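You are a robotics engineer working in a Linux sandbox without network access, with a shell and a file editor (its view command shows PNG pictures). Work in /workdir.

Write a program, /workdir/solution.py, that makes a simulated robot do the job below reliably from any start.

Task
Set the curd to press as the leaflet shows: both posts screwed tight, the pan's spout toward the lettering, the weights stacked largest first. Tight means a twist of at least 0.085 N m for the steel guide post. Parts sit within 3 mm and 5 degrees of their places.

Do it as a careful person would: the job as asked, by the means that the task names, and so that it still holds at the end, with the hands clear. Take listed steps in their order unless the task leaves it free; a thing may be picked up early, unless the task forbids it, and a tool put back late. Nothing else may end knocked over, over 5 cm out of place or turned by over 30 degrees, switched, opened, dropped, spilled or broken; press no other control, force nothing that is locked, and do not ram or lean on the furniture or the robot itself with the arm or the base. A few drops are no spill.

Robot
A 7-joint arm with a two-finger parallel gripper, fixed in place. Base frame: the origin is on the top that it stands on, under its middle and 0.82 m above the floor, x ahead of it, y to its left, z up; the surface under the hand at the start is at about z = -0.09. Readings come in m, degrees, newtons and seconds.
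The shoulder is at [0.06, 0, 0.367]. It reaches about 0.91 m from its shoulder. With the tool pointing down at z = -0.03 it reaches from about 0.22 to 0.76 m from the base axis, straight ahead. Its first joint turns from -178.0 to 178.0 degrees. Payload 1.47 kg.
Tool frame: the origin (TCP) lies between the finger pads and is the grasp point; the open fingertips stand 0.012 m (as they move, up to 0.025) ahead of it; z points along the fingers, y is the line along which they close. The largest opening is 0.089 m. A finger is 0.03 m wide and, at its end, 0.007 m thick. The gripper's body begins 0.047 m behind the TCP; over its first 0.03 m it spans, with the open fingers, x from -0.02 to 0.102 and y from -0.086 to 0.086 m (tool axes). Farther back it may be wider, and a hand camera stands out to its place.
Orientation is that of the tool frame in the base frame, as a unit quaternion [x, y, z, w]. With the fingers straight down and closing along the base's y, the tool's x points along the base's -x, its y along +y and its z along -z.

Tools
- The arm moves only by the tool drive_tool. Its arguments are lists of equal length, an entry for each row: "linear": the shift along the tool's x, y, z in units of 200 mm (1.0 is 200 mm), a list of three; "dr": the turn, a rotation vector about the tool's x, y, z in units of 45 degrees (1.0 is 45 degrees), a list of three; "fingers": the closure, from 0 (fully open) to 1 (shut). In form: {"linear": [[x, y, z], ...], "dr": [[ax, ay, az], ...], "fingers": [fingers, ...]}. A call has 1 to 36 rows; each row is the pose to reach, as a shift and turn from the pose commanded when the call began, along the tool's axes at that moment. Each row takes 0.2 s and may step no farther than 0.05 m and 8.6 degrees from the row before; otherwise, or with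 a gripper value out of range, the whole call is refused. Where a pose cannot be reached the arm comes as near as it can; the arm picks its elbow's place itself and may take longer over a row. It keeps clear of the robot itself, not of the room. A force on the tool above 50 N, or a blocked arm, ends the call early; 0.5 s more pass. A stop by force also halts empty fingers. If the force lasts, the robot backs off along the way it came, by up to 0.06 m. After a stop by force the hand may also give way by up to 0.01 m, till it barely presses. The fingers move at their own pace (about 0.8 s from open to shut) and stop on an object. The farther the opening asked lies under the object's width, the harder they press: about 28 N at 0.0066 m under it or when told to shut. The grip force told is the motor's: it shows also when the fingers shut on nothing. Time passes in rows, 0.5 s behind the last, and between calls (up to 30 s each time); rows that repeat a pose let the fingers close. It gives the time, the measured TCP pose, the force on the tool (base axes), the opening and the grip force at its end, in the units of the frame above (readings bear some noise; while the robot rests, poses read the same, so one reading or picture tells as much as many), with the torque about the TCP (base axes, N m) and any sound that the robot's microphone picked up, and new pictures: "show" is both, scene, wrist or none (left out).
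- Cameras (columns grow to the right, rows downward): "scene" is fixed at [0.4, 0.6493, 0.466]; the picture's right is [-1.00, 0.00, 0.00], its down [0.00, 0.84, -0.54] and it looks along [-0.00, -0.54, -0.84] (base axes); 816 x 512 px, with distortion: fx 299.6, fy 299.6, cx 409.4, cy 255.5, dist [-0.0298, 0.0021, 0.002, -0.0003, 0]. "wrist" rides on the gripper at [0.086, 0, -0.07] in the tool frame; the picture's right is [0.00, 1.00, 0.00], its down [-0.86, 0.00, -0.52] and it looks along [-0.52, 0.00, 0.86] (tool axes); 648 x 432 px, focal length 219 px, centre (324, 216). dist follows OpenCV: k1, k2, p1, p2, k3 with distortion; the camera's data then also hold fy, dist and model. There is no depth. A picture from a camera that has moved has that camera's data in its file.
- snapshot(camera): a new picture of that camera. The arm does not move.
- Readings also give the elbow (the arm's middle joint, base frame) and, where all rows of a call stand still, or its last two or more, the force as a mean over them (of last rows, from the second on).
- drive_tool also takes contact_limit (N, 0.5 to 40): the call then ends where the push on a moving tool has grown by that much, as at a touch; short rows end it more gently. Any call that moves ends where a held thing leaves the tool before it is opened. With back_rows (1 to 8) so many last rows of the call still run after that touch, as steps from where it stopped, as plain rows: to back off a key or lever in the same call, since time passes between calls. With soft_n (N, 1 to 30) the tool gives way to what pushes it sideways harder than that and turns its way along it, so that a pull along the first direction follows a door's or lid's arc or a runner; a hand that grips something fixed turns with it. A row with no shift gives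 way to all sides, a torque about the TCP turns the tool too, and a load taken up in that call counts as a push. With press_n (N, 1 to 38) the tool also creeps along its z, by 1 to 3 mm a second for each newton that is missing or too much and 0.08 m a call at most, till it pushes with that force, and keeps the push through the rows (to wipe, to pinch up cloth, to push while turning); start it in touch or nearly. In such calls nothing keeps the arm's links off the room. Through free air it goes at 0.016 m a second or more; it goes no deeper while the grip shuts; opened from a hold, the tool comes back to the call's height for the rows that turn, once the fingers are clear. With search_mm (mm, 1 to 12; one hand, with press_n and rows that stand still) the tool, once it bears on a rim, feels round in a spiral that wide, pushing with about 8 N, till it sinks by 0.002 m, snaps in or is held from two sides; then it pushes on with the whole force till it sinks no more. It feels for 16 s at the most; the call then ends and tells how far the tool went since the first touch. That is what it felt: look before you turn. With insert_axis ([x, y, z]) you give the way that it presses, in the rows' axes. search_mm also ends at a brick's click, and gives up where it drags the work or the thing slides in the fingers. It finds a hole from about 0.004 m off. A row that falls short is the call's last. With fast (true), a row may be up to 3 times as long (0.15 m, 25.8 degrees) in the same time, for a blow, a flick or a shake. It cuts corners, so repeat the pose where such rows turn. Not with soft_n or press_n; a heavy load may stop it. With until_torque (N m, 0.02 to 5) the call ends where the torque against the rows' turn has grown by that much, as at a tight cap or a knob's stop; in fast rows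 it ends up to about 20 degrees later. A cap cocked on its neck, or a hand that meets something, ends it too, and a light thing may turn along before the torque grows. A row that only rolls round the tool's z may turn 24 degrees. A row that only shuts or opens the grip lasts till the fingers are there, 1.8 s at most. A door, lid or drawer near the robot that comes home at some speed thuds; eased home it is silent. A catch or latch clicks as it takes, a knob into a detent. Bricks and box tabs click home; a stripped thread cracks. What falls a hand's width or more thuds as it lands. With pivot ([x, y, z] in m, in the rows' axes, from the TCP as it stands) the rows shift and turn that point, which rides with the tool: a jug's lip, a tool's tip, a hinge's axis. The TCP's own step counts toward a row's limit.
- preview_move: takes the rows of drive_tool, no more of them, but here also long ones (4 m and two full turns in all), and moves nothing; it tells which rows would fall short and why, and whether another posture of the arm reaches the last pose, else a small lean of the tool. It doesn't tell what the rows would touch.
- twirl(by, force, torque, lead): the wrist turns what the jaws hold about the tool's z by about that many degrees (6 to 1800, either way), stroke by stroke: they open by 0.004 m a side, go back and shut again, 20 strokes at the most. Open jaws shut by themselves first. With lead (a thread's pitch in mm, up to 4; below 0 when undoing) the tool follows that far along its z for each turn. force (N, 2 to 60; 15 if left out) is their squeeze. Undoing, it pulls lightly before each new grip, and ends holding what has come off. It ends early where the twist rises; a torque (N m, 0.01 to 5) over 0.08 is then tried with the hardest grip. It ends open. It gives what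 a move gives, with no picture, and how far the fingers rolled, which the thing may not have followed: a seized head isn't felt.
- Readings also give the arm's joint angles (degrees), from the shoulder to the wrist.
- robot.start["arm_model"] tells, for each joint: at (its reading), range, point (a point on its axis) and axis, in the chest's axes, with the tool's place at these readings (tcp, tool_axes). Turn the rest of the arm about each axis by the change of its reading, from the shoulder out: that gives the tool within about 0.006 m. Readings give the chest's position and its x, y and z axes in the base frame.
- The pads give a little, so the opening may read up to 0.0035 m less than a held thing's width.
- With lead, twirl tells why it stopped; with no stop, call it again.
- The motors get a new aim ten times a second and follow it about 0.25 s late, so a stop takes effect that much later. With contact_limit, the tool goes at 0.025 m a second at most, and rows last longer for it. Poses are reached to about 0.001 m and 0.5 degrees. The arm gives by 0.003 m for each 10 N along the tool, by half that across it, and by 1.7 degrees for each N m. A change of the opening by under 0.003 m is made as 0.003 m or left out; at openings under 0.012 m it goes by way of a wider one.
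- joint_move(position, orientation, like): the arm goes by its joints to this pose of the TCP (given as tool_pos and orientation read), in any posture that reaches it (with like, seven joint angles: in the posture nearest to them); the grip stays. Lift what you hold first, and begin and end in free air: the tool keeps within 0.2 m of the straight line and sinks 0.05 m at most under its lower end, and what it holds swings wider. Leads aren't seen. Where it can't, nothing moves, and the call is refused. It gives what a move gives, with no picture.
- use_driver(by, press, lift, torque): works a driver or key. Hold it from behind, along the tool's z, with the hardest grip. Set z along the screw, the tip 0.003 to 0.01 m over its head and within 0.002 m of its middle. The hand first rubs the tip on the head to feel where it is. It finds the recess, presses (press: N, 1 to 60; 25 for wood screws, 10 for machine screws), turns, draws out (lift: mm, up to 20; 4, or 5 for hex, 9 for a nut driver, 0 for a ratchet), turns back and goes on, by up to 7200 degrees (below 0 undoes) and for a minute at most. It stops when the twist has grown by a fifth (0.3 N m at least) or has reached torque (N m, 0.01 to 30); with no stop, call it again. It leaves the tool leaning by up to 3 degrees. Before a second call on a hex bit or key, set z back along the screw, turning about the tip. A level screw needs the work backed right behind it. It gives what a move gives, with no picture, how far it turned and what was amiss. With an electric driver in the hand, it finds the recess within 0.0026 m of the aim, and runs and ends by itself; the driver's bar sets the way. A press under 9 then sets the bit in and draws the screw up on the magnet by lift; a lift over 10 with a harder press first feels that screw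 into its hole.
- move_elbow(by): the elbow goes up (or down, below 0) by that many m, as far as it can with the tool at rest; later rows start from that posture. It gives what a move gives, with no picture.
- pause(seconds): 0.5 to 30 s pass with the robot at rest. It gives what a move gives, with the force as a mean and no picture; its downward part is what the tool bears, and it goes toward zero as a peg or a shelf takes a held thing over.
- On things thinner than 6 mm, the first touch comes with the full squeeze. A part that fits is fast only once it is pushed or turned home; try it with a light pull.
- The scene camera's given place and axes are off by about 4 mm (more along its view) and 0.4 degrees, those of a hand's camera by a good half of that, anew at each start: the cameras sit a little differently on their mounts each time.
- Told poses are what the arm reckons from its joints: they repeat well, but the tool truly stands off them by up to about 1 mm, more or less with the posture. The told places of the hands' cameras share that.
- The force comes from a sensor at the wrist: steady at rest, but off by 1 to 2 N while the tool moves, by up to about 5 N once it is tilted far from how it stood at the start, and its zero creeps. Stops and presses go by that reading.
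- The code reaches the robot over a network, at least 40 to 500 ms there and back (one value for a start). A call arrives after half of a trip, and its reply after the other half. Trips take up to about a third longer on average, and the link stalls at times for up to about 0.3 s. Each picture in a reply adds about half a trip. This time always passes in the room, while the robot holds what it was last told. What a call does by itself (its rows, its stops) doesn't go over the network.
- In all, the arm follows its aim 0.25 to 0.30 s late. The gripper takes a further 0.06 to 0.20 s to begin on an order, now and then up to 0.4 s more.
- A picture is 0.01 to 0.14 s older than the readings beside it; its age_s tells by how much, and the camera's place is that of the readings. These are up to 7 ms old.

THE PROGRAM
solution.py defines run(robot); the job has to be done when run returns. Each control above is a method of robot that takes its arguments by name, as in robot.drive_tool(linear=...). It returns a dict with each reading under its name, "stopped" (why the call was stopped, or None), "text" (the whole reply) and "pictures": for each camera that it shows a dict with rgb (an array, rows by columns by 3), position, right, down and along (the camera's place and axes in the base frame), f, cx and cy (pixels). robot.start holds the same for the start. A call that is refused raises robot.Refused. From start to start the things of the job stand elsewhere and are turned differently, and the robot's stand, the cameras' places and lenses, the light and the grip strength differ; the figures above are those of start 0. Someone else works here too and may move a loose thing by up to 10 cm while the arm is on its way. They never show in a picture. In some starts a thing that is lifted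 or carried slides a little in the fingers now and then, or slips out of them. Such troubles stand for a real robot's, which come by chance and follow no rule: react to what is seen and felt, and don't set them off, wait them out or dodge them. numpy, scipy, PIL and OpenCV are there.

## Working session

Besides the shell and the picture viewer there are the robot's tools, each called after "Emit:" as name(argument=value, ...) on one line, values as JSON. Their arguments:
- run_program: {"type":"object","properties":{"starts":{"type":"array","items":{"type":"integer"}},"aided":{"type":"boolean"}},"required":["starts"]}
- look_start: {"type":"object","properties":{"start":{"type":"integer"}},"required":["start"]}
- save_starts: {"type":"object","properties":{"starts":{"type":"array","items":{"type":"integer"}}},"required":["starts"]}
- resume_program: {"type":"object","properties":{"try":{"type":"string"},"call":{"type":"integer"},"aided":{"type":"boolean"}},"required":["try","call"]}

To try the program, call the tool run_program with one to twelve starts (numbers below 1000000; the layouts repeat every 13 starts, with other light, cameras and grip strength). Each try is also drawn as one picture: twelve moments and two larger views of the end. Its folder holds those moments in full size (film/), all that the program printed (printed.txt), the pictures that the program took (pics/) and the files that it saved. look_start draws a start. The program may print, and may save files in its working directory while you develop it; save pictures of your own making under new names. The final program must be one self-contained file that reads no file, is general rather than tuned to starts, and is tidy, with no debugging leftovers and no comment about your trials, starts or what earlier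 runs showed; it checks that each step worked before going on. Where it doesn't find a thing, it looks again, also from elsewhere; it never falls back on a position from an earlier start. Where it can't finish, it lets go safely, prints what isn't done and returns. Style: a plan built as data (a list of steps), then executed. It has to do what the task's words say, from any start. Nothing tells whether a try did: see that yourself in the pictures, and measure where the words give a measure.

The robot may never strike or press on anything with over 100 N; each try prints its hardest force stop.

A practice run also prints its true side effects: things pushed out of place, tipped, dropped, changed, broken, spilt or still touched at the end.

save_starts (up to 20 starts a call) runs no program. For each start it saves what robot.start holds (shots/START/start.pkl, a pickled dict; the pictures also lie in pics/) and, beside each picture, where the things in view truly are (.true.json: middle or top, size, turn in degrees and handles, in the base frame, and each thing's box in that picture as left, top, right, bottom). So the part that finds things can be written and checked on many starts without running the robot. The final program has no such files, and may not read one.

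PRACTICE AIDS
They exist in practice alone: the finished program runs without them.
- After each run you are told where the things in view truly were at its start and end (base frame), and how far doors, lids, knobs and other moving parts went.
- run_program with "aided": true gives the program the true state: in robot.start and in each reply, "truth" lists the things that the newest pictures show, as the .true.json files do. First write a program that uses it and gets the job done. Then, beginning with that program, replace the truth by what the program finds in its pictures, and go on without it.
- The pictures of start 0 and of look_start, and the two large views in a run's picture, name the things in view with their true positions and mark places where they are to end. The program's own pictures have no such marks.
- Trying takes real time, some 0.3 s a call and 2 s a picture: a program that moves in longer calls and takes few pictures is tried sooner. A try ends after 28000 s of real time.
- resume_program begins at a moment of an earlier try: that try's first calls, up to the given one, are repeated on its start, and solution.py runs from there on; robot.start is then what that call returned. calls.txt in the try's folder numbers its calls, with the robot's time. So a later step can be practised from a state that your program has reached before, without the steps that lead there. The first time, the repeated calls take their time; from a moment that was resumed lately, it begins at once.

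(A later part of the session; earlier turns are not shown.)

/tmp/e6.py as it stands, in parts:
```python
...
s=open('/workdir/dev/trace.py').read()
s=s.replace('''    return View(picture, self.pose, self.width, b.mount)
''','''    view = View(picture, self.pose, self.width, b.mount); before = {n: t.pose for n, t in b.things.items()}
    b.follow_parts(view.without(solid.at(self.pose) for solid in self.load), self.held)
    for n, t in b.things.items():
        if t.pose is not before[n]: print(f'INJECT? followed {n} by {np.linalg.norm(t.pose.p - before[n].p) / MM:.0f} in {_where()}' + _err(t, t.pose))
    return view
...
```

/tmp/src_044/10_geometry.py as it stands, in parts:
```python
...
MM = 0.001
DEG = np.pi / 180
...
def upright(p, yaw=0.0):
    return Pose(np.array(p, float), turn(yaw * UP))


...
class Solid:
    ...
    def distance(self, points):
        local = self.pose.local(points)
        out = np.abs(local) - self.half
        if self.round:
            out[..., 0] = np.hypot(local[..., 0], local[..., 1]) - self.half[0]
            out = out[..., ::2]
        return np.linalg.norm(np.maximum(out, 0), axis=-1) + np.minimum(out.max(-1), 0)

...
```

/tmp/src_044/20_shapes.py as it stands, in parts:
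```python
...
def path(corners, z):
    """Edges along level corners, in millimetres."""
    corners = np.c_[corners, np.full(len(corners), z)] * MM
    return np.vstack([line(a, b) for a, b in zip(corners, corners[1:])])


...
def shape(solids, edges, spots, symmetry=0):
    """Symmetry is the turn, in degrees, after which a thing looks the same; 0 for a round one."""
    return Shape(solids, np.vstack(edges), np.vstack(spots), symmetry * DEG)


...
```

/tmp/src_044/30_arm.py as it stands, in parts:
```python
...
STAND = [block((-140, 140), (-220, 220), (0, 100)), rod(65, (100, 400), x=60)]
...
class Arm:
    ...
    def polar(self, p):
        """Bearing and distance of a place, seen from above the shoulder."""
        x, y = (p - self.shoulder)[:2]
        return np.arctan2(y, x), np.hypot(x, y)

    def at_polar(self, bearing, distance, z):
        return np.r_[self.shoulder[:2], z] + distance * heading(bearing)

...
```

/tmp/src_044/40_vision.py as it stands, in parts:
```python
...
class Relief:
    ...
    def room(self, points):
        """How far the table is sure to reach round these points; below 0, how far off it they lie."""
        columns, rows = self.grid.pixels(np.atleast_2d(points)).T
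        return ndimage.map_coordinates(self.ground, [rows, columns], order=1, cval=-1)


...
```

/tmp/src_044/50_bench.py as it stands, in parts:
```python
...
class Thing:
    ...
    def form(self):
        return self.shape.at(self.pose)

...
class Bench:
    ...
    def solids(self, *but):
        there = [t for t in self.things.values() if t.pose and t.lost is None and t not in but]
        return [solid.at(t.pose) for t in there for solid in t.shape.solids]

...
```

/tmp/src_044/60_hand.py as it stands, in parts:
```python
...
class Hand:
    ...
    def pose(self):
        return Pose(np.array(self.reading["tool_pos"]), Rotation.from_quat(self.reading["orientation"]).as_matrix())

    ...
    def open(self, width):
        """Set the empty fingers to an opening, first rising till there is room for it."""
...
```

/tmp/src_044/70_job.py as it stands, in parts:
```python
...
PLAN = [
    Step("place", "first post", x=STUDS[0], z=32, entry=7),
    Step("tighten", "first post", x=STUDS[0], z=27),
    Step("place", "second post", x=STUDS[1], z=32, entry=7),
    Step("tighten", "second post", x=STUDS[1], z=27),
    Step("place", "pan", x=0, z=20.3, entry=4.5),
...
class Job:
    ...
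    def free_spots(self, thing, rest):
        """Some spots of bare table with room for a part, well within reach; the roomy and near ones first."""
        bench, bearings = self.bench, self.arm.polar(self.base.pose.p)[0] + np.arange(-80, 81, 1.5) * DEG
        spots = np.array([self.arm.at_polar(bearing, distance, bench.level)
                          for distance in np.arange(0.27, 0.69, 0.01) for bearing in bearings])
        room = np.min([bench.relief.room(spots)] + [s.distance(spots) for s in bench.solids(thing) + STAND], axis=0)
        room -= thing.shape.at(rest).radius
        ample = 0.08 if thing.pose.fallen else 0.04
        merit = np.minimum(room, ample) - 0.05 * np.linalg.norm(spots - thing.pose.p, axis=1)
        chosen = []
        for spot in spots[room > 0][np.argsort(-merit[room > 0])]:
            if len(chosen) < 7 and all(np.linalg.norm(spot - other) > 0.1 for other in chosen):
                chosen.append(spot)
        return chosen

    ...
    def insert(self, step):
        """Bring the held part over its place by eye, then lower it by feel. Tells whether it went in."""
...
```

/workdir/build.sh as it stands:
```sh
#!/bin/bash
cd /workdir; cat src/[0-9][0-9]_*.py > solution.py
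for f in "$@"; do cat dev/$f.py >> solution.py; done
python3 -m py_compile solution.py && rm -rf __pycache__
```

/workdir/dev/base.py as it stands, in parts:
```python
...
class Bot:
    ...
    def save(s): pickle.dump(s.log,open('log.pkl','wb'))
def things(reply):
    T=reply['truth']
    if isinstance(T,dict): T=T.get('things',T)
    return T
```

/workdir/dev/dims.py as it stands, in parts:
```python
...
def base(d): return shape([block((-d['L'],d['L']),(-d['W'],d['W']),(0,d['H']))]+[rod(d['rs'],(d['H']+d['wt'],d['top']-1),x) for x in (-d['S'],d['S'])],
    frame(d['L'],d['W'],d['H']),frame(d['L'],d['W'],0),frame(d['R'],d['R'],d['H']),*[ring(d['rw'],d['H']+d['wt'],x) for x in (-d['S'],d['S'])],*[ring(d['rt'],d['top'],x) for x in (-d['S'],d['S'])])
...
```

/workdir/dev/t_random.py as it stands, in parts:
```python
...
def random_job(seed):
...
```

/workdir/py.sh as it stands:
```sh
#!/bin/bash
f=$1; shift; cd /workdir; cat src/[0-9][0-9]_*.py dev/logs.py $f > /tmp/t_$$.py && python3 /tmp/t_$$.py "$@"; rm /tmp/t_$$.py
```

```bash
cd /workdir; cat dev/t_random.py; cat /tmp/why2.py; sed -n '/^class Relief/,/^def /p' src/40_vision.py
```

```text
# plan the whole job on mixed and jittered layouts, with a kinematic stand-in for the robot
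import os, copy as _c, builtins
CACHE='/tmp/layouts.pkl'
if not os.path.exists(CACHE):
    out=[]
    for s in range(182,195):
        L=readlog(f'04[56]_start{s}'); k=[j for j,m in enumerate(L) if 'reach_for' in m['where']][0]; J=jobof(L,k)
        out.append((dict(L[k],jpg=None),J.bench.relief))
    pickle.dump(out,open(CACHE,'wb'))
LAY=pickle.load(open(CACHE,'rb'))
def leaflet_of(B): return min((t for t in B.all_of(LEAFLET) if t.pose),key=lambda t:np.linalg.norm(t.pose.p-B.base.pose.p))
BENCHES=[benchof(l) for l,_ in LAY]
def random_job(seed):
    rng=np.random.default_rng(seed); k=rng.integers(13); J=jobof([LAY[k][0]],0,relief=False); B=J.bench; B.relief=LAY[k][1]; lf=leaflet_of(B).pose
    names=['base','rack','bar','pan','curd stand','hoop','follower','curd','large weight','medium weight','small weight']
    while True:
        for n in names+['first post','second post']: B.things[n].pose=None
        for n in names:
            t=B.things[n]
            for _ in range(300):
                O=BENCHES[rng.integers(13)]
                if not O.things[n].pose: continue
                rel=leaflet_of(O).pose.inverse()@O.things[n].pose; jit=0.025 if n=='base' else 0.06
                yaw=rel.yaw+rng.uniform(-1,1)*{'base':15,'rack':40,'bar':40}.get(n,180)*DEG
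                P=lf@upright(rel.p+rng.uniform(-jit,jit,3)*(1,1,0),yaw); P=upright(np.r_[P.p[:2],B.level],P.yaw); r=J.arm.polar(P.p)[1]
                lo,hi={'base':(0.4,0.58),'rack':(0.3,0.73),'bar':(0.25,0.73)}.get(n,(0.14,0.785))
                pts=np.vstack([s.skin(0.01) for s in t.shape.at(P).solids])
                if lo<r<hi and min(s.distance(pts).min() for s in B.solids()+STAND)>0.02 and B.relief.room(pts).min()>0: t.pose=P; break
            else: break
        else: break
    for post,hole in zip(B.all_of(POST),B.rack_holes()): post.pose=hole
    return J,k
LOG=[]
def put(H,P,q):
    H.reading=dict(H.reading,tool_pos=P.p,orientation=Rotation.from_matrix(P.R).as_quat(),force=[0,0,0],stopped=None); H.aim=P
    if q is not None: H.reading['joint angles']=np.degrees(q)
def fake_call(H,control,aim=None,**a):
    if control=='drive_tool': H.reading['width']=H.asked if H.asked>0 else H.now.grip.shut*MM
    if aim:
        q=H.arm.posture(aim); put(H,aim,q)
        if q is None and H.strict: LOG.append('unreachable')
    return True
Hand.call=fake_call; Hand.misfit=lambda H,t:0; Hand.look=lambda H:H.pose; Hand.strict=False
Job.sight=Job.regard=Job.screw=lambda *a:True
def fake_align(J,place,offset): J.hand.slide((J.base.pose@place@J.hand.hold.inverse()).shifted(offset)); return J.base.pose@place
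def fake_lower(J,z,slack): J.hand.rise(z-(J.hand.pose@J.hand.hold).p[2]); return True
def fake_check(J,step,views=()):
    t=J.things[step.part]; t.seat=upright(np.array([step.x,0,step.z])*MM,(J.base.pose.inverse()@t.pose).yaw); t.pose=J.base.pose@t.seat; return True
Job.align,Job.lower,Job.check=fake_align,fake_lower,fake_check
_cg=Job.choose_grasp
def choose(J,step):
    g=_cg(J,step); t=J.things[step.part]; c=J.hand.cost(t.pose@g,J.hand.skin(t.grip.approach),J.bench.obstacles(t),0)
    if c>12: LOG.append(f'{t.name} cost {c:.0f} tilt {g.lean/DEG:.0f}')
    return g
Job.choose_grasp=choose
def lost(J,thing,hints): thing.lost=None; raise SystemError
Job.find_again=lost
def print(*a,**k): LOG.append(a[0])
def one(seed):
    J,k=random_job(seed); H=J.hand; LOG.clear(); b=J.arm.polar(J.base.pose.p)[0]; P=Pose(J.arm.at_polar(b,0.58,J.bench.level+0.33),pointing_down(b,28*DEG)); put(H,P,J.arm.posture(P)); H.reading['width']=OPEN
    sides=[len(list(islice(J.side_views(s),2))) for s in (-1,1)]
    if min(sides)<2: LOG.append(f'side views {sides}')
    try:
        while J.left and J.tries[J.left[0]]<5:
            step=J.left[0]; H.now=J.things[step.part]; J.attempt(step)
    except SystemError: pass
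    staged=[s.part for s,n in J.tries.items() if n>1]
    return f"{seed} layout {k} {'FAILED '+J.left[0].part+' r %.2f'%J.arm.polar(J.things[J.left[0].part].pose.p)[1] if J.left else 'ok'} {staged or ''} {LOG or ''}"
if len(sys.argv)>2:
    from multiprocessing import Pool
    with Pool(2) as p:
        for r in p.imap(one,range(int(sys.argv[1]),int(sys.argv[2]))): builtins.print(r,flush=True)
ARGS=sys.argv[1:]; sys.argv=sys.argv[:1]
exec(open('/workdir/dev/t_random.py').read())
P=builtins.print; ims=[]
for a in ARGS:
    seed,name=a.split(':'); J,k=random_job(int(seed)); A=J.arm; t=J.things[name]
    for st in PLAN:
        if st.part==name: step=st; break
        x=J.things[st.part]; x.seat=upright(np.array([st.x,0,st.z])*MM); x.pose=J.base.pose@x.seat
    pose=t.pose; grip=t.grip
    skin,obst=J.hand.skin(grip.approach),J.bench.obstacles(t)+t.shape.at(pose).solids
    spots=J.free_spots(t,t.rests()[0]); P(a,'spots',[np.array(A.polar(s)) for s in spots])
    for c,g in [e for tilt in TILTS for e in grip.grasps(tilt,pose,J.bench.level)]:
        tool=pose@g; cc=J.hand.cost(tool,skin,obst,MM)
        if cc<1e9: P('  ',round(c+cc,1),'lean %.0f'%(g.lean/DEG),g.p*1000,A.can_rise(tool,0.05),J.best_goal(t,grip,g,J.goals(step),step.lift,1.5*MM,{})[0],[J.best_goal(t,grip,g,s,HOVER,1.5*MM,{})[0] for s in J.stagings(step)])
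    im=np.zeros((600,600,3),np.uint8); px=lambda p:tuple(np.round([300-(p[1]-J.base.pose.p[1])*600,300-(p[0]-J.base.pose.p[0])*600]).astype(int))
    for x in J.things.values():
        if x.pose:
            for p in x.form.edges[:,:3]: cv2.circle(im,px(p),1,(255,80,80) if x is t else (255,255,255),-1)
    cv2.circle(im,px(A.shoulder),5,(0,255,0),-1); cv2.line(im,px(A.shoulder),px(pose.p),(0,255,0)); ims.append(im)
    for s in spots: cv2.circle(im,px(s),5,(0,255,255),-1)
from PIL import Image
Image.fromarray(np.hstack(ims)).save('/tmp/a.png')
class Relief:
    """Whatever else stands about: the low space through which no view sees the table or a known thing."""

    def __init__(self, views, grid, level, table, known):
        self.grid, self.level, self.step = grid, level, 0.01
        masks = []
        for view in views:
            bare = (likeness(tint(view.image), table) > 0.45).astype(np.uint8)
            for solid in known:
                view.paint(bare, solid, 5 * MM, 1)
            masks.append(cv2.morphologyEx(bare, cv2.MORPH_CLOSE, np.ones((5, 5))))
        filled = np.zeros((18, grid.size, grid.size), bool)
        for k in range(13):
            flats = [view.flatten(mask, grid, level + k * self.step) for view, mask in zip(views, masks)]
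            through = sum(flat * seen for flat, seen in flats)
            filled[k] = through == 0
            if k == 0:
                self.ground = depths(through > 0.7 * sum(seen for _, seen in flats), grid.cell)
            filled[k] &= filled[k - 1] if k else ndimage.binary_opening(filled[0])
        self.distances = depths(~filled, (self.step, grid.cell, grid.cell))

    def distance(self, points):
        points = np.atleast_2d(points)
        layers = (points[:, 2] - self.level) / self.step
        columns, rows = self.grid.pixels(points).T
        near = ndimage.map_coordinates(self.distances, [layers, rows, columns], order=1, mode="nearest")
        return near + self.step * np.maximum(layers - len(self.distances), 0)

    def room(self, points):
        """How far the table is sure to reach round these points; below 0, how far off it they lie."""
        columns, rows = self.grid.pixels(np.atleast_2d(points)).T
        return ndimage.map_coordinates(self.ground, [rows, columns], order=1, cval=-1)


def lettering(views, base, side):
```

```bash
cd /workdir; cat > /tmp/why3.py <<'E'
ARGS=sys.argv[1:]; sys.argv=sys.argv[:1]
exec(open('/workdir/dev/t_random.py').read())
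P=builtins.print; ims=[]
for a in ARGS:
    seed,name=a.split(':'); J,k=random_job(int(seed)); A=J.arm; t=J.things[name]; B=J.bench
    for st in PLAN:
        if st.part==name: step=st; break
        x=J.things[st.part]; x.seat=upright(np.array([st.x,0,st.z])*MM); x.pose=J.base.pose@x.seat
    px=lambda p:tuple(np.round([300-(p[1]-J.base.pose.p[1])*400,300-(p[0]-J.base.pose.p[0])*400]).astype(int))
    r,c=np.mgrid[:600,:600]; pts=np.c_[J.base.pose.p[0]+(300-r.ravel())/400,J.base.pose.p[1]+(300-c.ravel())/400,np.full(r.size,B.level)]
    g=B.relief.room(pts); room=np.min([g]+[s.distance(pts) for s in B.solids(t)+STAND],axis=0)
    im=np.zeros((600,600,3),np.uint8); im[...,2]=(g>0).reshape(600,600)*120; im[...,1]=(room>t.shape.radius).reshape(600,600)*160
    for x in J.things.values():
        if x.pose:
            for p in x.form.edges[:,:3]: cv2.circle(im,px(p),1,(255,80,80) if x is t else (255,255,255),-1)
    for d in (0.27,0.69): cv2.polylines(im,[np.array([px(A.at_polar(A.polar(J.base.pose.p)[0]+b*DEG,d,0)) for b in range(-80,81,4)],np.int32)],False,(255,255,0))
    ims.append(im)
from PIL import Image
Image.fromarray(np.hstack(ims)).save('/tmp/a.png')
E
./py.sh /tmp/why3.py 164:pan 113:pan
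```

```text
(no output)
```

View /tmp/a.png

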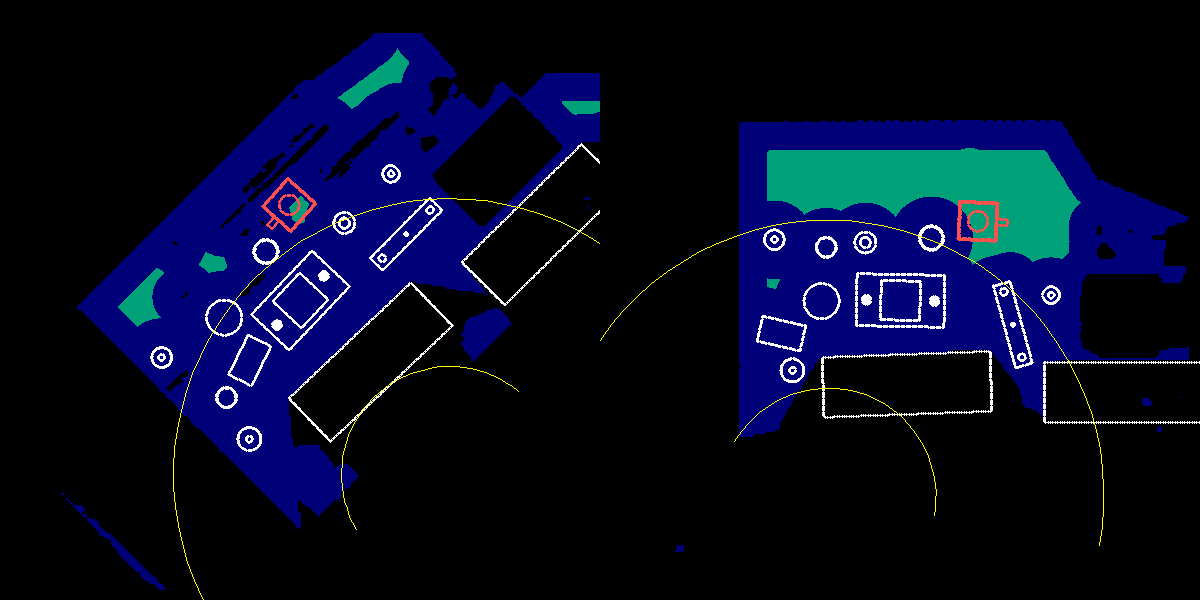

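```bash
cd /workdir; python3 - <<'E'
import sys; sys.path.insert(0,'/workdir/dev'); from ed import sub
sub('70_job.py','''"""Some spots of bare table with room for a part, well within reach; the roomy and near ones first."""''','''"""Some spots of bare table with room for a part; the roomy and near ones first, those at full stretch last."""''')
sub('70_job.py','''for distance in np.arange(0.27, 0.69, 0.01) for bearing in bearings])''','''for distance in np.arange(0.27, 0.735, 0.01) for bearing in bearings])''')
sub('70_job.py','''        merit = np.minimum(room, ample) - 0.05 * np.linalg.norm(spots - thing.pose.p, axis=1)
''','''        stretch = np.linalg.norm((spots - self.arm.shoulder)[:, :2], axis=1) > 0.685
        merit = np.minimum(room, ample) - 0.05 * np.linalg.norm(spots - thing.pose.p, axis=1) - stretch
''')
E
cat src/30_arm.py | sed -n 1,94p; awk 'length>120' src/*.py; export OMP_NUM_THREADS=1; ./py.sh dev/t_random.py 164 165;  ./py.sh dev/t_random.py 113 114
```

```text
# ---------------------------------------------------------------- the robot's body

OPEN = 0.0889
CAMERA, SIGHT = np.array([0.086, 0.0, -0.07]), np.array([-0.516, 0.0, 0.857])
STAND = [block((-140, 140), (-220, 220), (0, 100)), rod(65, (100, 400), x=60)]
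MAST = 115 * DEG  # where the mast on the stand bars the first joint


def fingertip(width):
    """How far the fingertips stand ahead of the TCP at this opening."""
    return np.sqrt(0.055 ** 2 - (width / 2 - 0.009) ** 2) - 0.030


def finger_solids(width):
    gap, tip = width / 2 / MM, fingertip(width) / MM
    return [solid for side in (-1, 1) for solid in (
        block((-15, 15), (side * gap, side * (gap + 8)), (tip - 22, tip)),
        block((-16, 16), (side * gap, side * (gap + 16)), (tip - 42, tip - 22)),
        block((-17, 17), (side * (gap + 4), side * (gap + 34)), (tip - 58, tip - 42)),
        block((-19, 19), (side * 20, side * max(gap + 42, 66)), (-95, tip - 58)))]


HAND_BODY = [block((-21, 21), (-50, 50), (-70, -47)), block((-30, 30), (-50, 50), (-100, -70)),
             block((-38, 38), (-50, 50), (-170, -100)), block((72, 110), (-16, 16), (-100, -58)),
             block((35, 75), (-8, 8), (-135, -90)), block((-62, -30), (-20, 20), (-130, -88))]


class Arm:
    """Kinematics of the arm, with the elbow kept on top."""

    def __init__(self, start):
        model = start["arm_model"]
        chest = Pose(np.array(start["chest position"]), np.array(start["chest axes"]).T)
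        self.zero, self.range = np.radians(model["at"]), np.radians(model["range"])
        self.range[0, 1] = MAST
        self.points = chest.place(model["point"])
        self.axes = unit(np.array(model["axis"])) @ chest.R.T
        tool_axes = Rotation.from_matrix(np.array(model["tool_axes"]).T).as_matrix()
        self.tool = chest @ Pose(np.array(model["tcp"]), tool_axes)
        self.shoulder = self.points[0]

    def polar(self, p):
        """Bearing and distance of a place, seen from above the shoulder."""
        x, y = (p - self.shoulder)[:2]
        return np.arctan2(y, x), np.hypot(x, y)

    def at_polar(self, bearing, distance, z):
        return np.r_[self.shoulder[:2], z] + distance * heading(bearing)

    def forward(self, q):
        R, t = np.eye(3), np.zeros(3)
        points, axes = np.empty((7, 3)), np.empty((7, 3))
        for i in range(7):
            points[i], axes[i] = R @ self.points[i] + t, R @ self.axes[i]
            R = R @ turn(self.axes[i] * (q[i] - self.zero[i]))
            t = points[i] - R @ self.points[i]
        return Pose(t, R) @ self.tool, points, axes

    def posture(self, pose):
        """Joint angles for a tool pose, with arm and forearm rolled least; None where it is out of easy reach."""
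        bearing, distance = self.polar(pose.p)
        q = np.array([bearing, 2.2 * distance - 0.4, 0, 3.5 - 3.2 * distance, 0, 0.6, 0])
        q[6] = wrap(self.forward(q)[0].yaw - pose.yaw)
        rolls, ease = np.array([0, 0, 1, 0, 1, 0, 0]), np.array([10, 10, 1, 10, 1, 10, 10])
        for _ in range(30):
            tool, points, axes = self.forward(q)
            error = np.r_[pose.p - tool.p, 0.3 * cv2.Rodrigues(pose.R @ tool.R.T)[0].ravel()]
            J = np.vstack([np.cross(axes, tool.p - points).T, 0.3 * axes.T])
            back = -0.7 * rolls * q
            step = back + ease * (J.T @ np.linalg.solve((J * ease) @ J.T + 1e-5 * np.eye(6), error - J @ back))
            if np.linalg.norm(error) < 0.3 * MM and np.abs(step).max() < DEG:
                q[6] = wrap(q[6])
                inside = np.all(np.abs(q - self.range.mean(1)) < np.ptp(self.range, axis=1) / 2 - 4 * DEG)
                return q if inside and q[3] > 33 * DEG and np.abs(rolls * q).max() < 75 * DEG else None
            q += step * min(1, 0.4 / np.abs(step).max())
            q[3] = max(q[3], 28 * DEG)
        return None

    def can_rise(self, pose, by):
        """Whether the tool can go straight up from a pose, with little roll of arm and forearm."""
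        low, high = self.posture(pose), self.posture(pose.shifted(by * UP))
        return low is not None and high is not None and np.abs(high - low)[[2, 4]].max() < 25 * DEG

    def links(self, q):
        """Centres and radii of balls that cover the upper arm, the forearm and the wrist."""
        _, points, axes = self.forward(q)
        forearm, wrist, flange = points[4] - 0.26 * axes[4], points[4], points[6]
        side, motor = wrist - 0.055 * axes[5], flange - 0.09 * axes[6]
        links = [(points[1], points[2], 0.06), (points[2], points[3], 0.06), (points[3], forearm, 0.055),
                 (forearm, wrist, 0.055), (side - 0.09 * axes[4], side, 0.045),
                 (wrist, motor, 0.055), (motor, flange, 0.045)]
        return np.vstack([np.linspace(a, b, 6) for a, b, _ in links]), np.repeat([radius for *_, radius in links], 6)
164 layout 7 ok ['pan'] 
113 layout 3 FAILED pan r 0.78 ['pan'] ['place pan: there is no way to grasp it']
```

```bash
cd /workdir; ./build.sh; rm -rf /tmp/src_047; cp -r src /tmp/src_047; cp solution.py dev/solution_047.py; wc solution.py; grep -n "open(\|pickle\|truth\|print(" solution.py; tail -18 solution.py
```

```text
 1890 11140 90795 solution.py
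1190:    def open(self, width):
1497:        self.hand.open(OPEN)
1665:        hand.open(thing.grip.approach)
1832:        hand.open(post.grip.parting)
1857:            print(f"{step.action} {step.part}: {trouble}")
1884:        print(f"survey: {trouble}")
1890:        print("Not done: " + ", ".join(f"{step.action} {step.part}" for step in job.left))
            if hand.held:
                hand.rise(self.bench.level - hand.pose.p[2], step=3 * MM, contact_limit=3)
                hand.release()
        self.back_off()


def run(robot):
    job = Job(robot)
    try:
        job.survey()
    except FAILURES as trouble:
        print(f"survey: {trouble}")
    else:
        while job.left and job.tries[job.left[0]] < TRIES and job.hand.knocks < KNOCKS:
            job.attempt(job.left[0])
    job.let_go()
    if job.left:
        print("Not done: " + ", ".join(f"{step.action} {step.part}" for step in job.left))
```

Emit:
run_program(starts=[197,198,199,200,201,202,203,204,205,206,207,208])

```text
start 197: the program ran to its end; ended at 814 s after 344 calls; force stops 0; side effects: none; picture: runs/047_start197/film.png
truly, at the start (base frame, m): cheese press base middle [0.524, 0.24, -0.07], turned 142.0 degrees; blue whey pan middle [0.753, 0.35, -0.079], turned -136.0 degrees; wrapped curd middle [0.487, 0.45, -0.066], turned 50.0 degrees; perforated cheese hoop middle [0.585, 0.383, -0.055], turned 129.0 degrees; wooden follower middle [0.681, 0.139, -0.062], turned 17.0 degrees; pressing bar middle [0.601, -0.052, -0.04], turned 46.0 degrees; large iron weight middle [0.36, 0.338, -0.076], turned -69.0 degrees; medium iron weight middle [0.298, 0.476, -0.079], turned 7.0 degrees; small iron weight middle [0.743, 0.025, -0.079], turned -3.0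 degrees; steel guide post middle [0.23, 0.313, -0.002], turned 147.0 degrees; steel guide post middle [0.179, 0.346, -0.002], turned 147.0 degrees; leaflet middle [0.342, 0.06, 0.043], turned 135.0 degrees; leaflet middle [0.707, -0.354, 0.043], turned 135.0 degrees; sock middle [0.245, -0.288, 0.005], its own corners (two of the hem, then the upper outer ends) [[0.436, -0.262, 0.007], [0.239, -0.198, 0.002], [0.063, -0.372, 0.003], [0.125, -0.424, 0.003]], the middle of its top edge [0.291, -0.265, 0.002], 100% lying open
truly, at the end (base frame, m): cheese press base middle [0.525, 0.24, -0.07], turned 142.0 degrees; blue whey pan middle [0.533, 0.25, -0.058], turned 142.0 degrees; perforated cheese hoop middle [0.526, 0.24, -0.03], turned 91.0 degrees; wooden follower middle [0.526, 0.24, 0.008], turned 9.0 degrees; pressing bar middle [0.525, 0.24, 0.086], turned 142.0 degrees; large iron weight middle [0.525, 0.24, 0.066], turned -63.0 degrees; medium iron weight middle [0.525, 0.24, 0.091], turned -32.0 degrees; small iron weight middle [0.525, 0.24, 0.114], turned 31.0 degrees; steel guide post middle [0.592, 0.187, 0.017], turned 49.0 degrees; steel guide post middle [0.458, 0.292, 0.017], turned 113.0 degrees; leaflet middle [0.342, 0.06, 0.043], turned 135.0 degrees; curd stand middle [0.431, 0.448, -0.087], turned 103.0 degrees; drilled post rest middle [0.204, 0.329, -0.072], turned 147.0 degrees

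start 198: the program ran to its end; ended at 759 s after 317 calls; force stops 0; side effects: none; picture: runs/047_start198/film.png
truly, at the start (base frame, m): cheese press base middle [0.553, -0.208, -0.07], turned 97.0 degrees; blue whey pan middle [0.701, -0.472, -0.079], turned 51.0 degrees; wrapped curd middle [0.465, 0.08, -0.07], turned 89.0 degrees; perforated cheese hoop middle [0.709, -0.267, -0.055], turned -22.0 degrees; wooden follower middle [0.741, -0.144, -0.062], turned 88.0 degrees; pressing bar middle [0.474, -0.474, -0.04], turned -98.0 degrees; large iron weight middle [0.545, -0.007, -0.076], turned -65.0 degrees; medium iron weight middle [0.816, 0.004, -0.079], turned 38.0 degrees; small iron weight middle [0.575, -0.474, -0.079], turned -106.0 degrees; steel guide post middle [0.546, 0.09, -0.002], turned 62.0 degrees; steel guide post middle [0.574, 0.143, -0.002], turned 62.0 degrees; drilled post rest middle [0.56, 0.116, -0.072], turned 62.0 degrees; curd stand middle [0.673, -0.015, -0.087], turned 90.0 degrees
truly, at the end (base frame, m): cheese press base middle [0.553, -0.208, -0.07], turned 97.0 degrees; blue whey pan middle [0.566, -0.207, -0.058], turned 97.0 degrees; perforated cheese hoop middle [0.554, -0.208, -0.03], turned -60.0 degrees; wooden follower middle [0.555, -0.208, 0.008], turned 66.0 degrees; pressing bar middle [0.554, -0.208, 0.086], turned -83.0 degrees; large iron weight middle [0.554, -0.209, 0.066], turned -132.0 degrees; medium iron weight middle [0.553, -0.208, 0.091], turned 16.0 degrees; small iron weight middle [0.554, -0.208, 0.114], turned -84.0 degrees; steel guide post middle [0.564, -0.292, 0.017], turned 9.0 degrees; steel guide post middle [0.542, -0.124, 0.017], turned 42.0 degrees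; leaflet middle [0.318, -0.197, 0.043], turned 92.0 degrees; curd stand middle [0.673, -0.015, -0.087], turned 90.0 degrees; drilled post rest middle [0.56, 0.116, -0.072], turned 62.0 degrees

start 199: the program ran to its end; ended at 911 s after 358 calls; force stops 0; side effects: none; picture: runs/047_start199/film.png
truly, at the start (base frame, m): cheese press base middle [0.479, 0.267, -0.07], turned 135.0 degrees; blue whey pan middle [0.664, 0.193, -0.079], turned 131.0 degrees; wrapped curd middle [0.541, 0.44, -0.07], turned 23.0 degrees; perforated cheese hoop middle [0.646, 0.38, -0.055], turned 118.0 degrees; wooden follower middle [0.733, 0.323, -0.062], turned -80.0 degrees; pressing bar middle [0.638, 0.052, -0.04], turned -47.0 degrees; large iron weight middle [0.493, 0.566, -0.076], turned 18.0 degrees; medium iron weight middle [0.322, 0.375, -0.079], turned -53.0 degrees; small iron weight middle [0.76, 0.092, -0.079], turned 39.0 degrees; steel guide post middle [0.255, 0.426, -0.002], turned 158.0 degrees; steel guide post middle [0.2, 0.449, -0.002], turned 158.0 degrees; leaflet middle [0.398, 0.051, 0.043], turned 127.0 degrees; leaflet middle [0.671, -0.319, 0.043], turned 135.0 degrees; hive roof middle [0.827, -0.177, -0.055], turned 135.0 degrees; sock middle [0.209, -0.253, 0.005], its own corners (two of the hem, then the upper outer ends) [[0.401, -0.227, 0.007], [0.204, -0.163, 0.002], [0.028, -0.337, 0.003], [0.09, -0.389, 0.003]], the middle of its top edge [0.256, -0.23, 0.002], 100% lying open; purple cell plug middle [0.879, -0.012, -0.078], turned 135.0 degrees
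truly, at the end (base frame, m): cheese press base middle [0.478, 0.266, -0.07], turned 135.0 degrees; blue whey pan middle [0.488, 0.275, -0.058], turned 135.0 degrees; perforated cheese hoop middle [0.478, 0.267, -0.03], turned 18.0 degrees; wooden follower middle [0.478, 0.266, 0.008], turned -5.0 degrees; pressing bar middle [0.479, 0.266, 0.086], turned -45.0 degrees; large iron weight middle [0.478, 0.266, 0.066], turned -27.0 degrees; medium iron weight middle [0.478, 0.265, 0.091], turned -162.0 degrees; small iron weight middle [0.478, 0.266, 0.114], turned 75.0 degrees; steel guide post middle [0.539, 0.206, 0.017], turned -178.0 degrees; steel guide post middle [0.418, 0.326, 0.017], turned 132.0 degrees; leaflet middle [0.398, 0.051, 0.043], turned 127.0 degrees; curd stand middle [0.416, 0.465, -0.087], turned 135.0 degrees; drilled post rest middle [0.227, 0.438, -0.072], turned 157.0 degrees
place hoop: it slipped out of the fingers
place small weight: it slipped out of the fingers

start 200: the program ran to its end; ended at 804 s after 338 calls; force stops 0; side effects: none; picture: runs/047_start200/film.png
truly, at the start (base frame, m): cheese press base middle [0.465, 0.242, -0.07], turned 131.0 degrees; blue whey pan middle [0.789, 0.222, -0.079], turned 36.0 degrees; wrapped curd middle [0.413, 0.597, -0.07], turned -99.0 degrees; perforated cheese hoop middle [0.603, 0.385, -0.055], turned 122.0 degrees; wooden follower middle [0.533, 0.443, -0.062], turned -153.0 degrees; pressing bar middle [0.623, 0.063, -0.04], turned 133.0 degrees; large iron weight middle [0.329, 0.411, -0.076], turned 21.0 degrees; medium iron weight middle [0.234, 0.467, -0.079], turned 119.0 degrees; small iron weight middle [0.624, 0.164, -0.079], turned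 131.0 degrees; steel guide post middle [0.161, 0.357, -0.002], turned 107.0 degrees; steel guide post middle [0.144, 0.414, -0.002], turned 107.0 degrees; leaflet middle [0.351, 0.09, 0.043], turned 135.0 degrees; leaflet middle [0.671, -0.319, 0.043], turned 135.0 degrees; hive roof middle [0.827, -0.177, -0.055], turned 135.0 degrees; purple cell plug middle [0.879, -0.012, -0.078], turned 135.0 degrees
truly, at the end (base frame, m): cheese press base middle [0.464, 0.241, -0.07], turned 131.0 degrees; blue whey pan middle [0.474, 0.25, -0.058], turned 131.0 degrees; perforated cheese hoop middle [0.465, 0.241, -0.03], turned 73.0 degrees; wooden follower middle [0.464, 0.241, 0.008], turned 158.0 degrees; pressing bar middle [0.464, 0.241, 0.086], turned 131.0 degrees; large iron weight middle [0.464, 0.241, 0.066], turned -28.0 degrees; medium iron weight middle [0.464, 0.241, 0.091], turned 100.0 degrees; small iron weight middle [0.464, 0.242, 0.114], turned -158.0 degrees; steel guide post middle [0.52, 0.177, 0.017], turned 61.0 degrees; steel guide post middle [0.409, 0.306, 0.017], turned 80.0 degrees; leaflet middle [0.351, 0.09, 0.043], turned 135.0 degrees; curd stand middle [0.416, 0.465, -0.087], turned 135.0 degrees

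start 201: the program ran to its end; ended at 776 s after 307 calls; force stops 0; side effects: none; picture: runs/047_start201/film.png
truly, at the start (base frame, m): cheese press base middle [0.499, -0.022, 0.02], turned 136.0 degrees; blue whey pan middle [0.337, -0.196, 0.011], turned 55.0 degrees; wrapped curd middle [0.599, -0.375, 0.02], turned 96.0 degrees; perforated cheese hoop middle [0.225, -0.024, 0.035], turned 145.0 degrees; wooden follower middle [0.435, -0.35, 0.028], turned -77.0 degrees; pressing bar middle [0.301, 0.173, 0.05], turned -50.0 degrees; large iron weight middle [0.64, -0.13, 0.014], turned -54.0 degrees; medium iron weight middle [0.379, -0.072, 0.011], turned 34.0 degrees; small iron weight middle [0.242, 0.1, 0.011], turned -91.0 degrees; steel guide post middle [0.754, -0.149, 0.088], turned -77.0 degrees; steel guide post middle [0.768, -0.208, 0.088], turned -77.0 degrees; curd stand middle [0.504, -0.253, 0.003], turned -45.0 degrees
truly, at the end (base frame, m): cheese press base middle [0.498, -0.022, 0.02], turned 136.0 degrees; blue whey pan middle [0.507, -0.012, 0.032], turned 136.0 degrees; perforated cheese hoop middle [0.498, -0.022, 0.06], turned 146.0 degrees; wooden follower middle [0.498, -0.021, 0.098], turned -31.0 degrees; pressing bar middle [0.498, -0.022, 0.176], turned -44.0 degrees; large iron weight middle [0.498, -0.022, 0.156], turned -83.0 degrees; medium iron weight middle [0.497, -0.022, 0.181], turned 155.0 degrees; small iron weight middle [0.498, -0.022, 0.204], turned -134.0 degrees; steel guide post middle [0.437, 0.037, 0.107], turned -53.0 degrees; steel guide post middle [0.56, -0.08, 0.107], turned -57.0 degrees; leaflet middle [0.621, 0.128, 0.133], turned -45.0 degrees; curd stand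 middle [0.504, -0.253, 0.003], turned -45.0 degrees; drilled post rest middle [0.761, -0.179, 0.018], turned -76.0 degrees

start 202: the program ran to its end; ended at 803 s after 341 calls; force stops 0; side effects: none; picture: runs/047_start202/film.png
truly, at the start (base frame, m): cheese press base middle [0.468, 0.303, -0.07], turned 134.0 degrees; blue whey pan middle [0.674, 0.199, -0.079], turned -51.0 degrees; wrapped curd middle [0.412, 0.574, -0.064], turned 163.0 degrees; perforated cheese hoop middle [0.725, 0.366, -0.055], turned -155.0 degrees; wooden follower middle [0.555, 0.543, -0.062], turned -122.0 degrees; pressing bar middle [0.763, 0.132, -0.04], turned -125.0 degrees; large iron weight middle [0.152, 0.461, -0.076], turned -1.0 degrees; medium iron weight middle [0.226, 0.603, -0.079], turned -50.0 degrees; small iron weight middle [0.632, 0.315, -0.079], turned -7.0 degrees; steel guide post middle [0.295, 0.46, -0.002], turned 137.0 degrees; steel guide post middle [0.251, 0.501, -0.002], turned 137.0 degrees; leaflet middle [0.326, 0.182, 0.043], turned 134.0 degrees; curd stand middle [0.452, 0.587, -0.087], turned 129.0 degrees; drilled post rest middle [0.273, 0.481, -0.072], turned 137.0 degrees
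truly, at the end (base frame, m): cheese press base middle [0.468, 0.303, -0.07], turned 133.0 degrees; blue whey pan middle [0.477, 0.312, -0.058], turned 133.0 degrees; perforated cheese hoop middle [0.468, 0.303, -0.03], turned 170.0 degrees; wooden follower middle [0.467, 0.303, 0.008], turned 177.0 degrees; pressing bar middle [0.469, 0.302, 0.086], turned -47.0 degrees; large iron weight middle [0.469, 0.302, 0.066], turned -62.0 degrees; medium iron weight middle [0.469, 0.302, 0.091], turned -142.0 degrees; small iron weight middle [0.469, 0.302, 0.114], turned 6.0 degrees; steel guide post middle [0.527, 0.241, 0.017], turned 66.0 degrees; steel guide post middle [0.41, 0.364, 0.017], turned 110.0 degrees; leaflet middle [0.326, 0.182, 0.043], turned 134.0 degrees; drilled post rest middle [0.273, 0.481, -0.072], turned 137.0 degrees; curd stand middle [0.452, 0.587, -0.087], turned 129.0 degrees

start 203: the program ran to its end; ended at 721 s after 319 calls; force stops 0; side effects: none; picture: runs/047_start203/film.png
truly, at the start (base frame, m): cheese press base middle [0.564, -0.07, -0.07], turned 85.0 degrees; blue whey pan middle [0.576, -0.351, -0.079], turned -14.0 degrees; wrapped curd middle [0.628, 0.254, -0.07], turned -125.0 degrees; perforated cheese hoop middle [0.803, -0.09, -0.055], turned 113.0 degrees; wooden follower middle [0.751, 0.003, -0.062], turned -134.0 degrees; pressing bar middle [0.444, -0.315, -0.04], turned -75.0 degrees; large iron weight middle [0.313, 0.256, -0.076], turned 79.0 degrees; medium iron weight middle [0.457, 0.116, -0.079], turned 111.0 degrees; small iron weight middle [0.755, -0.369, -0.079], turned -57.0 degrees; steel guide post middle [0.497, 0.201, -0.002], turned 93.0 degrees; steel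 guide post middle [0.493, 0.261, -0.002], turned 93.0 degrees; leaflet middle [0.279, -0.016, 0.043], turned 91.0 degrees; drilled post rest middle [0.495, 0.231, -0.072], turned 93.0 degrees; curd stand middle [0.623, 0.135, -0.087], turned 90.0 degrees
truly, at the end (base frame, m): cheese press base middle [0.563, -0.07, -0.07], turned 85.0 degrees; blue whey pan middle [0.577, -0.071, -0.058], turned 85.0 degrees; perforated cheese hoop middle [0.564, -0.07, -0.03], turned 153.0 degrees; wooden follower middle [0.564, -0.07, 0.008], turned 176.0 degrees; pressing bar middle [0.563, -0.07, 0.086], turned -95.0 degrees; large iron weight middle [0.563, -0.069, 0.066], turned -1.0 degrees; medium iron weight middle [0.563, -0.069, 0.091], turned 61.0 degrees; small iron weight middle [0.564, -0.07, 0.114], turned -32.0 degrees; steel guide post middle [0.556, -0.155, 0.017], turned 13.0 degrees; steel guide post middle [0.571, 0.015, 0.017], turned 58.0 degrees; leaflet middle [0.279, -0.016, 0.043], turned 91.0 degrees; curd stand middle [0.623, 0.135, -0.087], turned 90.0 degrees; drilled post rest middle [0.495, 0.231, -0.072], turned 94.0 degrees

start 204: the program ran to its end; ended at 796 s after 331 calls; force stops 0; side effects: none; picture: runs/047_start204/film.png
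truly, at the start (base frame, m): cheese press base middle [0.487, 0.322, -0.07], turned 148.0 degrees; blue whey pan middle [0.658, 0.208, -0.079], turned 142.0 degrees; wrapped curd middle [0.445, 0.605, -0.07], turned -7.0 degrees; perforated cheese hoop middle [0.656, 0.378, -0.055], turned 149.0 degrees; wooden follower middle [0.604, 0.459, -0.062], turned -122.0 degrees; pressing bar middle [0.631, 0.065, -0.04], turned 135.0 degrees; large iron weight middle [0.318, 0.407, -0.076], turned 128.0 degrees; medium iron weight middle [0.129, 0.419, -0.079], turned 125.0 degrees; small iron weight middle [0.72, 0.129, -0.079], turned 140.0 degrees; steel guide post middle [0.281, 0.542, -0.002], turned 136.0 degrees; steel guide post middle [0.238, 0.584, -0.002], turned 136.0 degrees; leaflet middle [0.299, 0.21, 0.043], turned 135.0 degrees; curd stand middle [0.38, 0.501, -0.087], turned 135.0 degrees; drilled post rest middle [0.26, 0.563, -0.072], turned 136.0 degrees
truly, at the end (base frame, m): cheese press base middle [0.487, 0.322, -0.07], turned 148.0 degrees; blue whey pan middle [0.494, 0.332, -0.058], turned 148.0 degrees; perforated cheese hoop middle [0.487, 0.321, -0.03], turned 118.0 degrees; wooden follower middle [0.487, 0.322, 0.008], turned -161.0 degrees; pressing bar middle [0.488, 0.322, 0.086], turned 148.0 degrees; large iron weight middle [0.488, 0.323, 0.066], turned 129.0 degrees; medium iron weight middle [0.488, 0.322, 0.091], turned 43.0 degrees; small iron weight middle [0.488, 0.322, 0.114], turned 153.0 degrees; steel guide post middle [0.559, 0.277, 0.017], turned 58.0 degrees; steel guide post middle [0.415, 0.366, 0.017], turned 121.0 degrees; leaflet middle [0.299, 0.21, 0.043], turned 135.0 degrees; curd stand middle [0.38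, 0.501, -0.087], turned 135.0 degrees; drilled post rest middle [0.26, 0.563, -0.072], turned 136.0 degrees

start 205: the program ran to its end; ended at 1012 s after 360 calls; force stops 0; side effects: none; picture: runs/047_start205/film.png
truly, at the start (base frame, m): cheese press base middle [0.516, 0.288, -0.07], turned 134.0 degrees; blue whey pan middle [0.713, 0.185, -0.079], turned 106.0 degrees; wrapped curd middle [0.267, 0.562, -0.07], turned 39.0 degrees; perforated cheese hoop middle [0.671, 0.447, -0.055], turned -159.0 degrees; wooden follower middle [0.351, 0.373, -0.062], turned -118.0 degrees; pressing bar middle [0.643, 0.034, -0.04], turned 141.0 degrees; large iron weight middle [0.565, 0.494, -0.076], turned 46.0 degrees; medium iron weight middle [0.462, 0.605, -0.079], turned 117.0 degrees; small iron weight middle [0.746, 0.031, -0.079], turned -43.0 degrees; steel guide post middle [0.205, 0.4, -0.002], turned 166.0 degrees; steel guide post middle [0.147, 0.414, -0.002], turned 166.0 degrees; leaflet middle [0.298, 0.112, 0.043], turned 134.0 degrees; drilled post rest middle [0.176, 0.407, -0.072], turned 166.0 degrees; curd stand middle [0.416, 0.465, -0.087], turned 135.0 degrees
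truly, at the end (base frame, m): cheese press base middle [0.516, 0.288, -0.07], turned 134.0 degrees; blue whey pan middle [0.526, 0.297, -0.058], turned 134.0 degrees; perforated cheese hoop middle [0.517, 0.288, -0.03], turned 168.0 degrees; wooden follower middle [0.516, 0.289, 0.008], turned -164.0 degrees; pressing bar middle [0.516, 0.289, 0.086], turned 134.0 degrees; large iron weight middle [0.516, 0.289, 0.066], turned 48.0 degrees; medium iron weight middle [0.515, 0.289, 0.091], turned 86.0 degrees; small iron weight middle [0.516, 0.288, 0.114], turned -100.0 degrees; steel guide post middle [0.575, 0.227, 0.017], turned -177.0 degrees; steel guide post middle [0.457, 0.349, 0.017], turned 144.0 degrees; leaflet middle [0.298, 0.112, 0.043], turned 134.0 degrees; curd stand middle [0.416, 0.465, -0.087], turned 135.0 degrees
place small weight: it slipped out of the fingers

start 206: the program ran to its end; ended at 799 s after 356 calls; force stops 0; side effects: none; picture: runs/047_start206/film.png
truly, at the start (base frame, m): cheese press base middle [0.459, 0.246, -0.07], turned 157.0 degrees; blue whey pan middle [0.764, 0.33, -0.079], turned -141.0 degrees; wrapped curd middle [0.202, 0.476, -0.07], turned -136.0 degrees; perforated cheese hoop middle [0.61, 0.509, -0.055], turned -85.0 degrees; wooden follower middle [0.554, 0.431, -0.062], turned 64.0 degrees; pressing bar middle [0.641, 0.02, -0.04], turned 141.0 degrees; large iron weight middle [0.281, 0.33, -0.076], turned -130.0 degrees; medium iron weight middle [0.462, 0.581, -0.079], turned -37.0 degrees; small iron weight middle [0.768, 0.06, -0.079], turned -37.0 degrees; steel guide post middle [0.327, 0.523, -0.002], turned 165.0 degrees; steel guide post middle [0.269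, 0.539, -0.002], turned 165.0 degrees; drilled post rest middle [0.298, 0.531, -0.072], turned 165.0 degrees; curd stand middle [0.416, 0.465, -0.087], turned 135.0 degrees; leaflet middle [0.295, 0.097, 0.043], turned 137.0 degrees
truly, at the end (base frame, m): cheese press base middle [0.459, 0.246, -0.07], turned 157.0 degrees; blue whey pan middle [0.464, 0.258, -0.058], turned 157.0 degrees; perforated cheese hoop middle [0.459, 0.246, -0.03], turned -109.0 degrees; wooden follower middle [0.459, 0.246, 0.008], turned 41.0 degrees; pressing bar middle [0.458, 0.247, 0.086], turned 157.0 degrees; large iron weight middle [0.459, 0.246, 0.066], turned -123.0 degrees; medium iron weight middle [0.458, 0.246, 0.091], turned -60.0 degrees; small iron weight middle [0.458, 0.246, 0.114], turned -1.0 degrees; steel guide post middle [0.537, 0.213, 0.017], turned 172.0 degrees; steel guide post middle [0.381, 0.28, 0.017], turned 131.0 degrees; leaflet middle [0.295, 0.097, 0.043], turned 137.0 degrees; curd stand middle [0.416, 0.465, -0.087], turned 135.0 degrees; drilled post rest middle [0.298, 0.531, -0.072], turned 165.0 degrees
place large weight: the fingers did not close on it

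start 207: the program ran to its end; ended at 847 s after 342 calls; force stops 0; side effects: none; picture: runs/047_start207/film.png
truly, at the start (base frame, m): cheese press base middle [0.476, -0.026, 0.02], turned 145.0 degrees; blue whey pan middle [0.211, 0.028, 0.011], turned 144.0 degrees; wrapped curd middle [0.389, -0.343, 0.026], turned -173.0 degrees; perforated cheese hoop middle [0.238, -0.208, 0.035], turned -169.0 degrees; wooden follower middle [0.43, -0.17, 0.028], turned -71.0 degrees; pressing bar middle [0.345, 0.207, 0.05], turned -121.0 degrees; large iron weight middle [0.506, -0.402, 0.014], turned 36.0 degrees; medium iron weight middle [0.575, -0.166, 0.011], turned -118.0 degrees; small iron weight middle [0.262, 0.285, 0.011], turned 8.0 degrees; steel guide post middle [0.677, -0.205, 0.088], turned -27.0 degrees; steel guide post middle [0.731, -0.232, 0.088], turned -27.0 degrees; curd stand middle [0.413, -0.309, 0.003], turned -56.0 degrees; drilled post rest middle [0.704, -0.219, 0.018], turned -27.0 degrees
truly, at the end (base frame, m): cheese press base middle [0.476, -0.026, 0.02], turned 145.0 degrees; blue whey pan middle [0.483, -0.015, 0.032], turned 145.0 degrees; perforated cheese hoop middle [0.476, -0.026, 0.06], turned -129.0 degrees; wooden follower middle [0.476, -0.026, 0.098], turned -31.0 degrees; pressing bar middle [0.477, -0.026, 0.176], turned -35.0 degrees; large iron weight middle [0.477, -0.026, 0.156], turned 16.0 degrees; medium iron weight middle [0.476, -0.027, 0.181], turned -86.0 degrees; small iron weight middle [0.477, -0.026, 0.204], turned 3.0 degrees; steel guide post middle [0.406, 0.023, 0.107], turned -7.0 degrees; steel guide post middle [0.545, -0.075, 0.107], turned -16.0 degrees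; leaflet middle [0.641, 0.102, 0.133], turned -45.0 degrees; drilled post rest middle [0.704, -0.219, 0.018], turned -28.0 degrees; curd stand middle [0.413, -0.309, 0.003], turned -56.0 degrees
place second post: it does not come to rest

start 208: the program ran to its end; ended at 1107 s after 306 calls; force stops 0; side effects: none; picture: runs/047_start208/film.png
truly, at the start (base frame, m): cheese press base middle [0.492, 0.345, -0.07], turned 141.0 degrees; blue whey pan middle [0.73, 0.282, -0.079], turned 132.0 degrees; wrapped curd middle [0.333, 0.538, -0.07], turned -81.0 degrees; perforated cheese hoop middle [0.701, 0.425, -0.055], turned 120.0 degrees; wooden follower middle [0.555, 0.5, -0.062], turned -96.0 degrees; pressing bar middle [0.625, 0.116, -0.04], turned 136.0 degrees; large iron weight middle [0.296, 0.433, -0.076], turned -76.0 degrees; medium iron weight middle [0.338, 0.683, -0.079], turned 136.0 degrees; small iron weight middle [0.707, 0.136, -0.079], turned -29.0 degrees; steel guide post middle [0.188, 0.462, -0.002], turned 119.0 degrees; steel guide post middle [0.159, 0.514, -0.002], turned 119.0 degrees; drilled post rest middle [0.174, 0.488, -0.072], turned 119.0 degrees; leaflet middle [0.338, 0.162, 0.043], turned 133.0 degrees; curd stand middle [0.416, 0.536, -0.087], turned 135.0 degrees
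truly, at the end (base frame, m): cheese press base middle [0.492, 0.344, -0.07], turned 140.0 degrees; blue whey pan middle [0.501, 0.354, -0.058], turned 141.0 degrees; wrapped curd middle [0.492, 0.344, -0.039], turned -77.0 degrees; perforated cheese hoop middle [0.805, 0.371, -0.059], turned 98.0 degrees; wooden follower middle [0.555, 0.5, -0.062], turned -96.0 degrees; pressing bar middle [0.625, 0.116, -0.04], turned 136.0 degrees; large iron weight middle [0.296, 0.433, -0.076], turned -76.0 degrees; medium iron weight middle [0.338, 0.683, -0.079], turned 136.0 degrees; small iron weight middle [0.707, 0.136, -0.079], turned -29.0 degrees; steel guide post middle [0.557, 0.29, 0.017], turned 71.0 degrees; steel guide post middle [0.426, 0.398, 0.017], turned 100.0 degrees; cork bung middle [0.921, 0.101, -0.078], turned 135.0 degrees
place hoop: it slipped out of the fingers
place hoop: there is no way to grasp it
place hoop: there is no way to grasp it
place hoop: there is no way to grasp it
place hoop: there is no way to grasp it
place hoop: there is no way to grasp it
place hoop: there is no way to grasp it
place hoop: there is no way to grasp it
place hoop: there is no way to grasp it
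place hoop: there is no way to grasp it
place hoop: there is no way to grasp it
place hoop: there is no way to grasp it
Not done: place hoop, place follower, place bar, place large weight, place medium weight, place small weight
```

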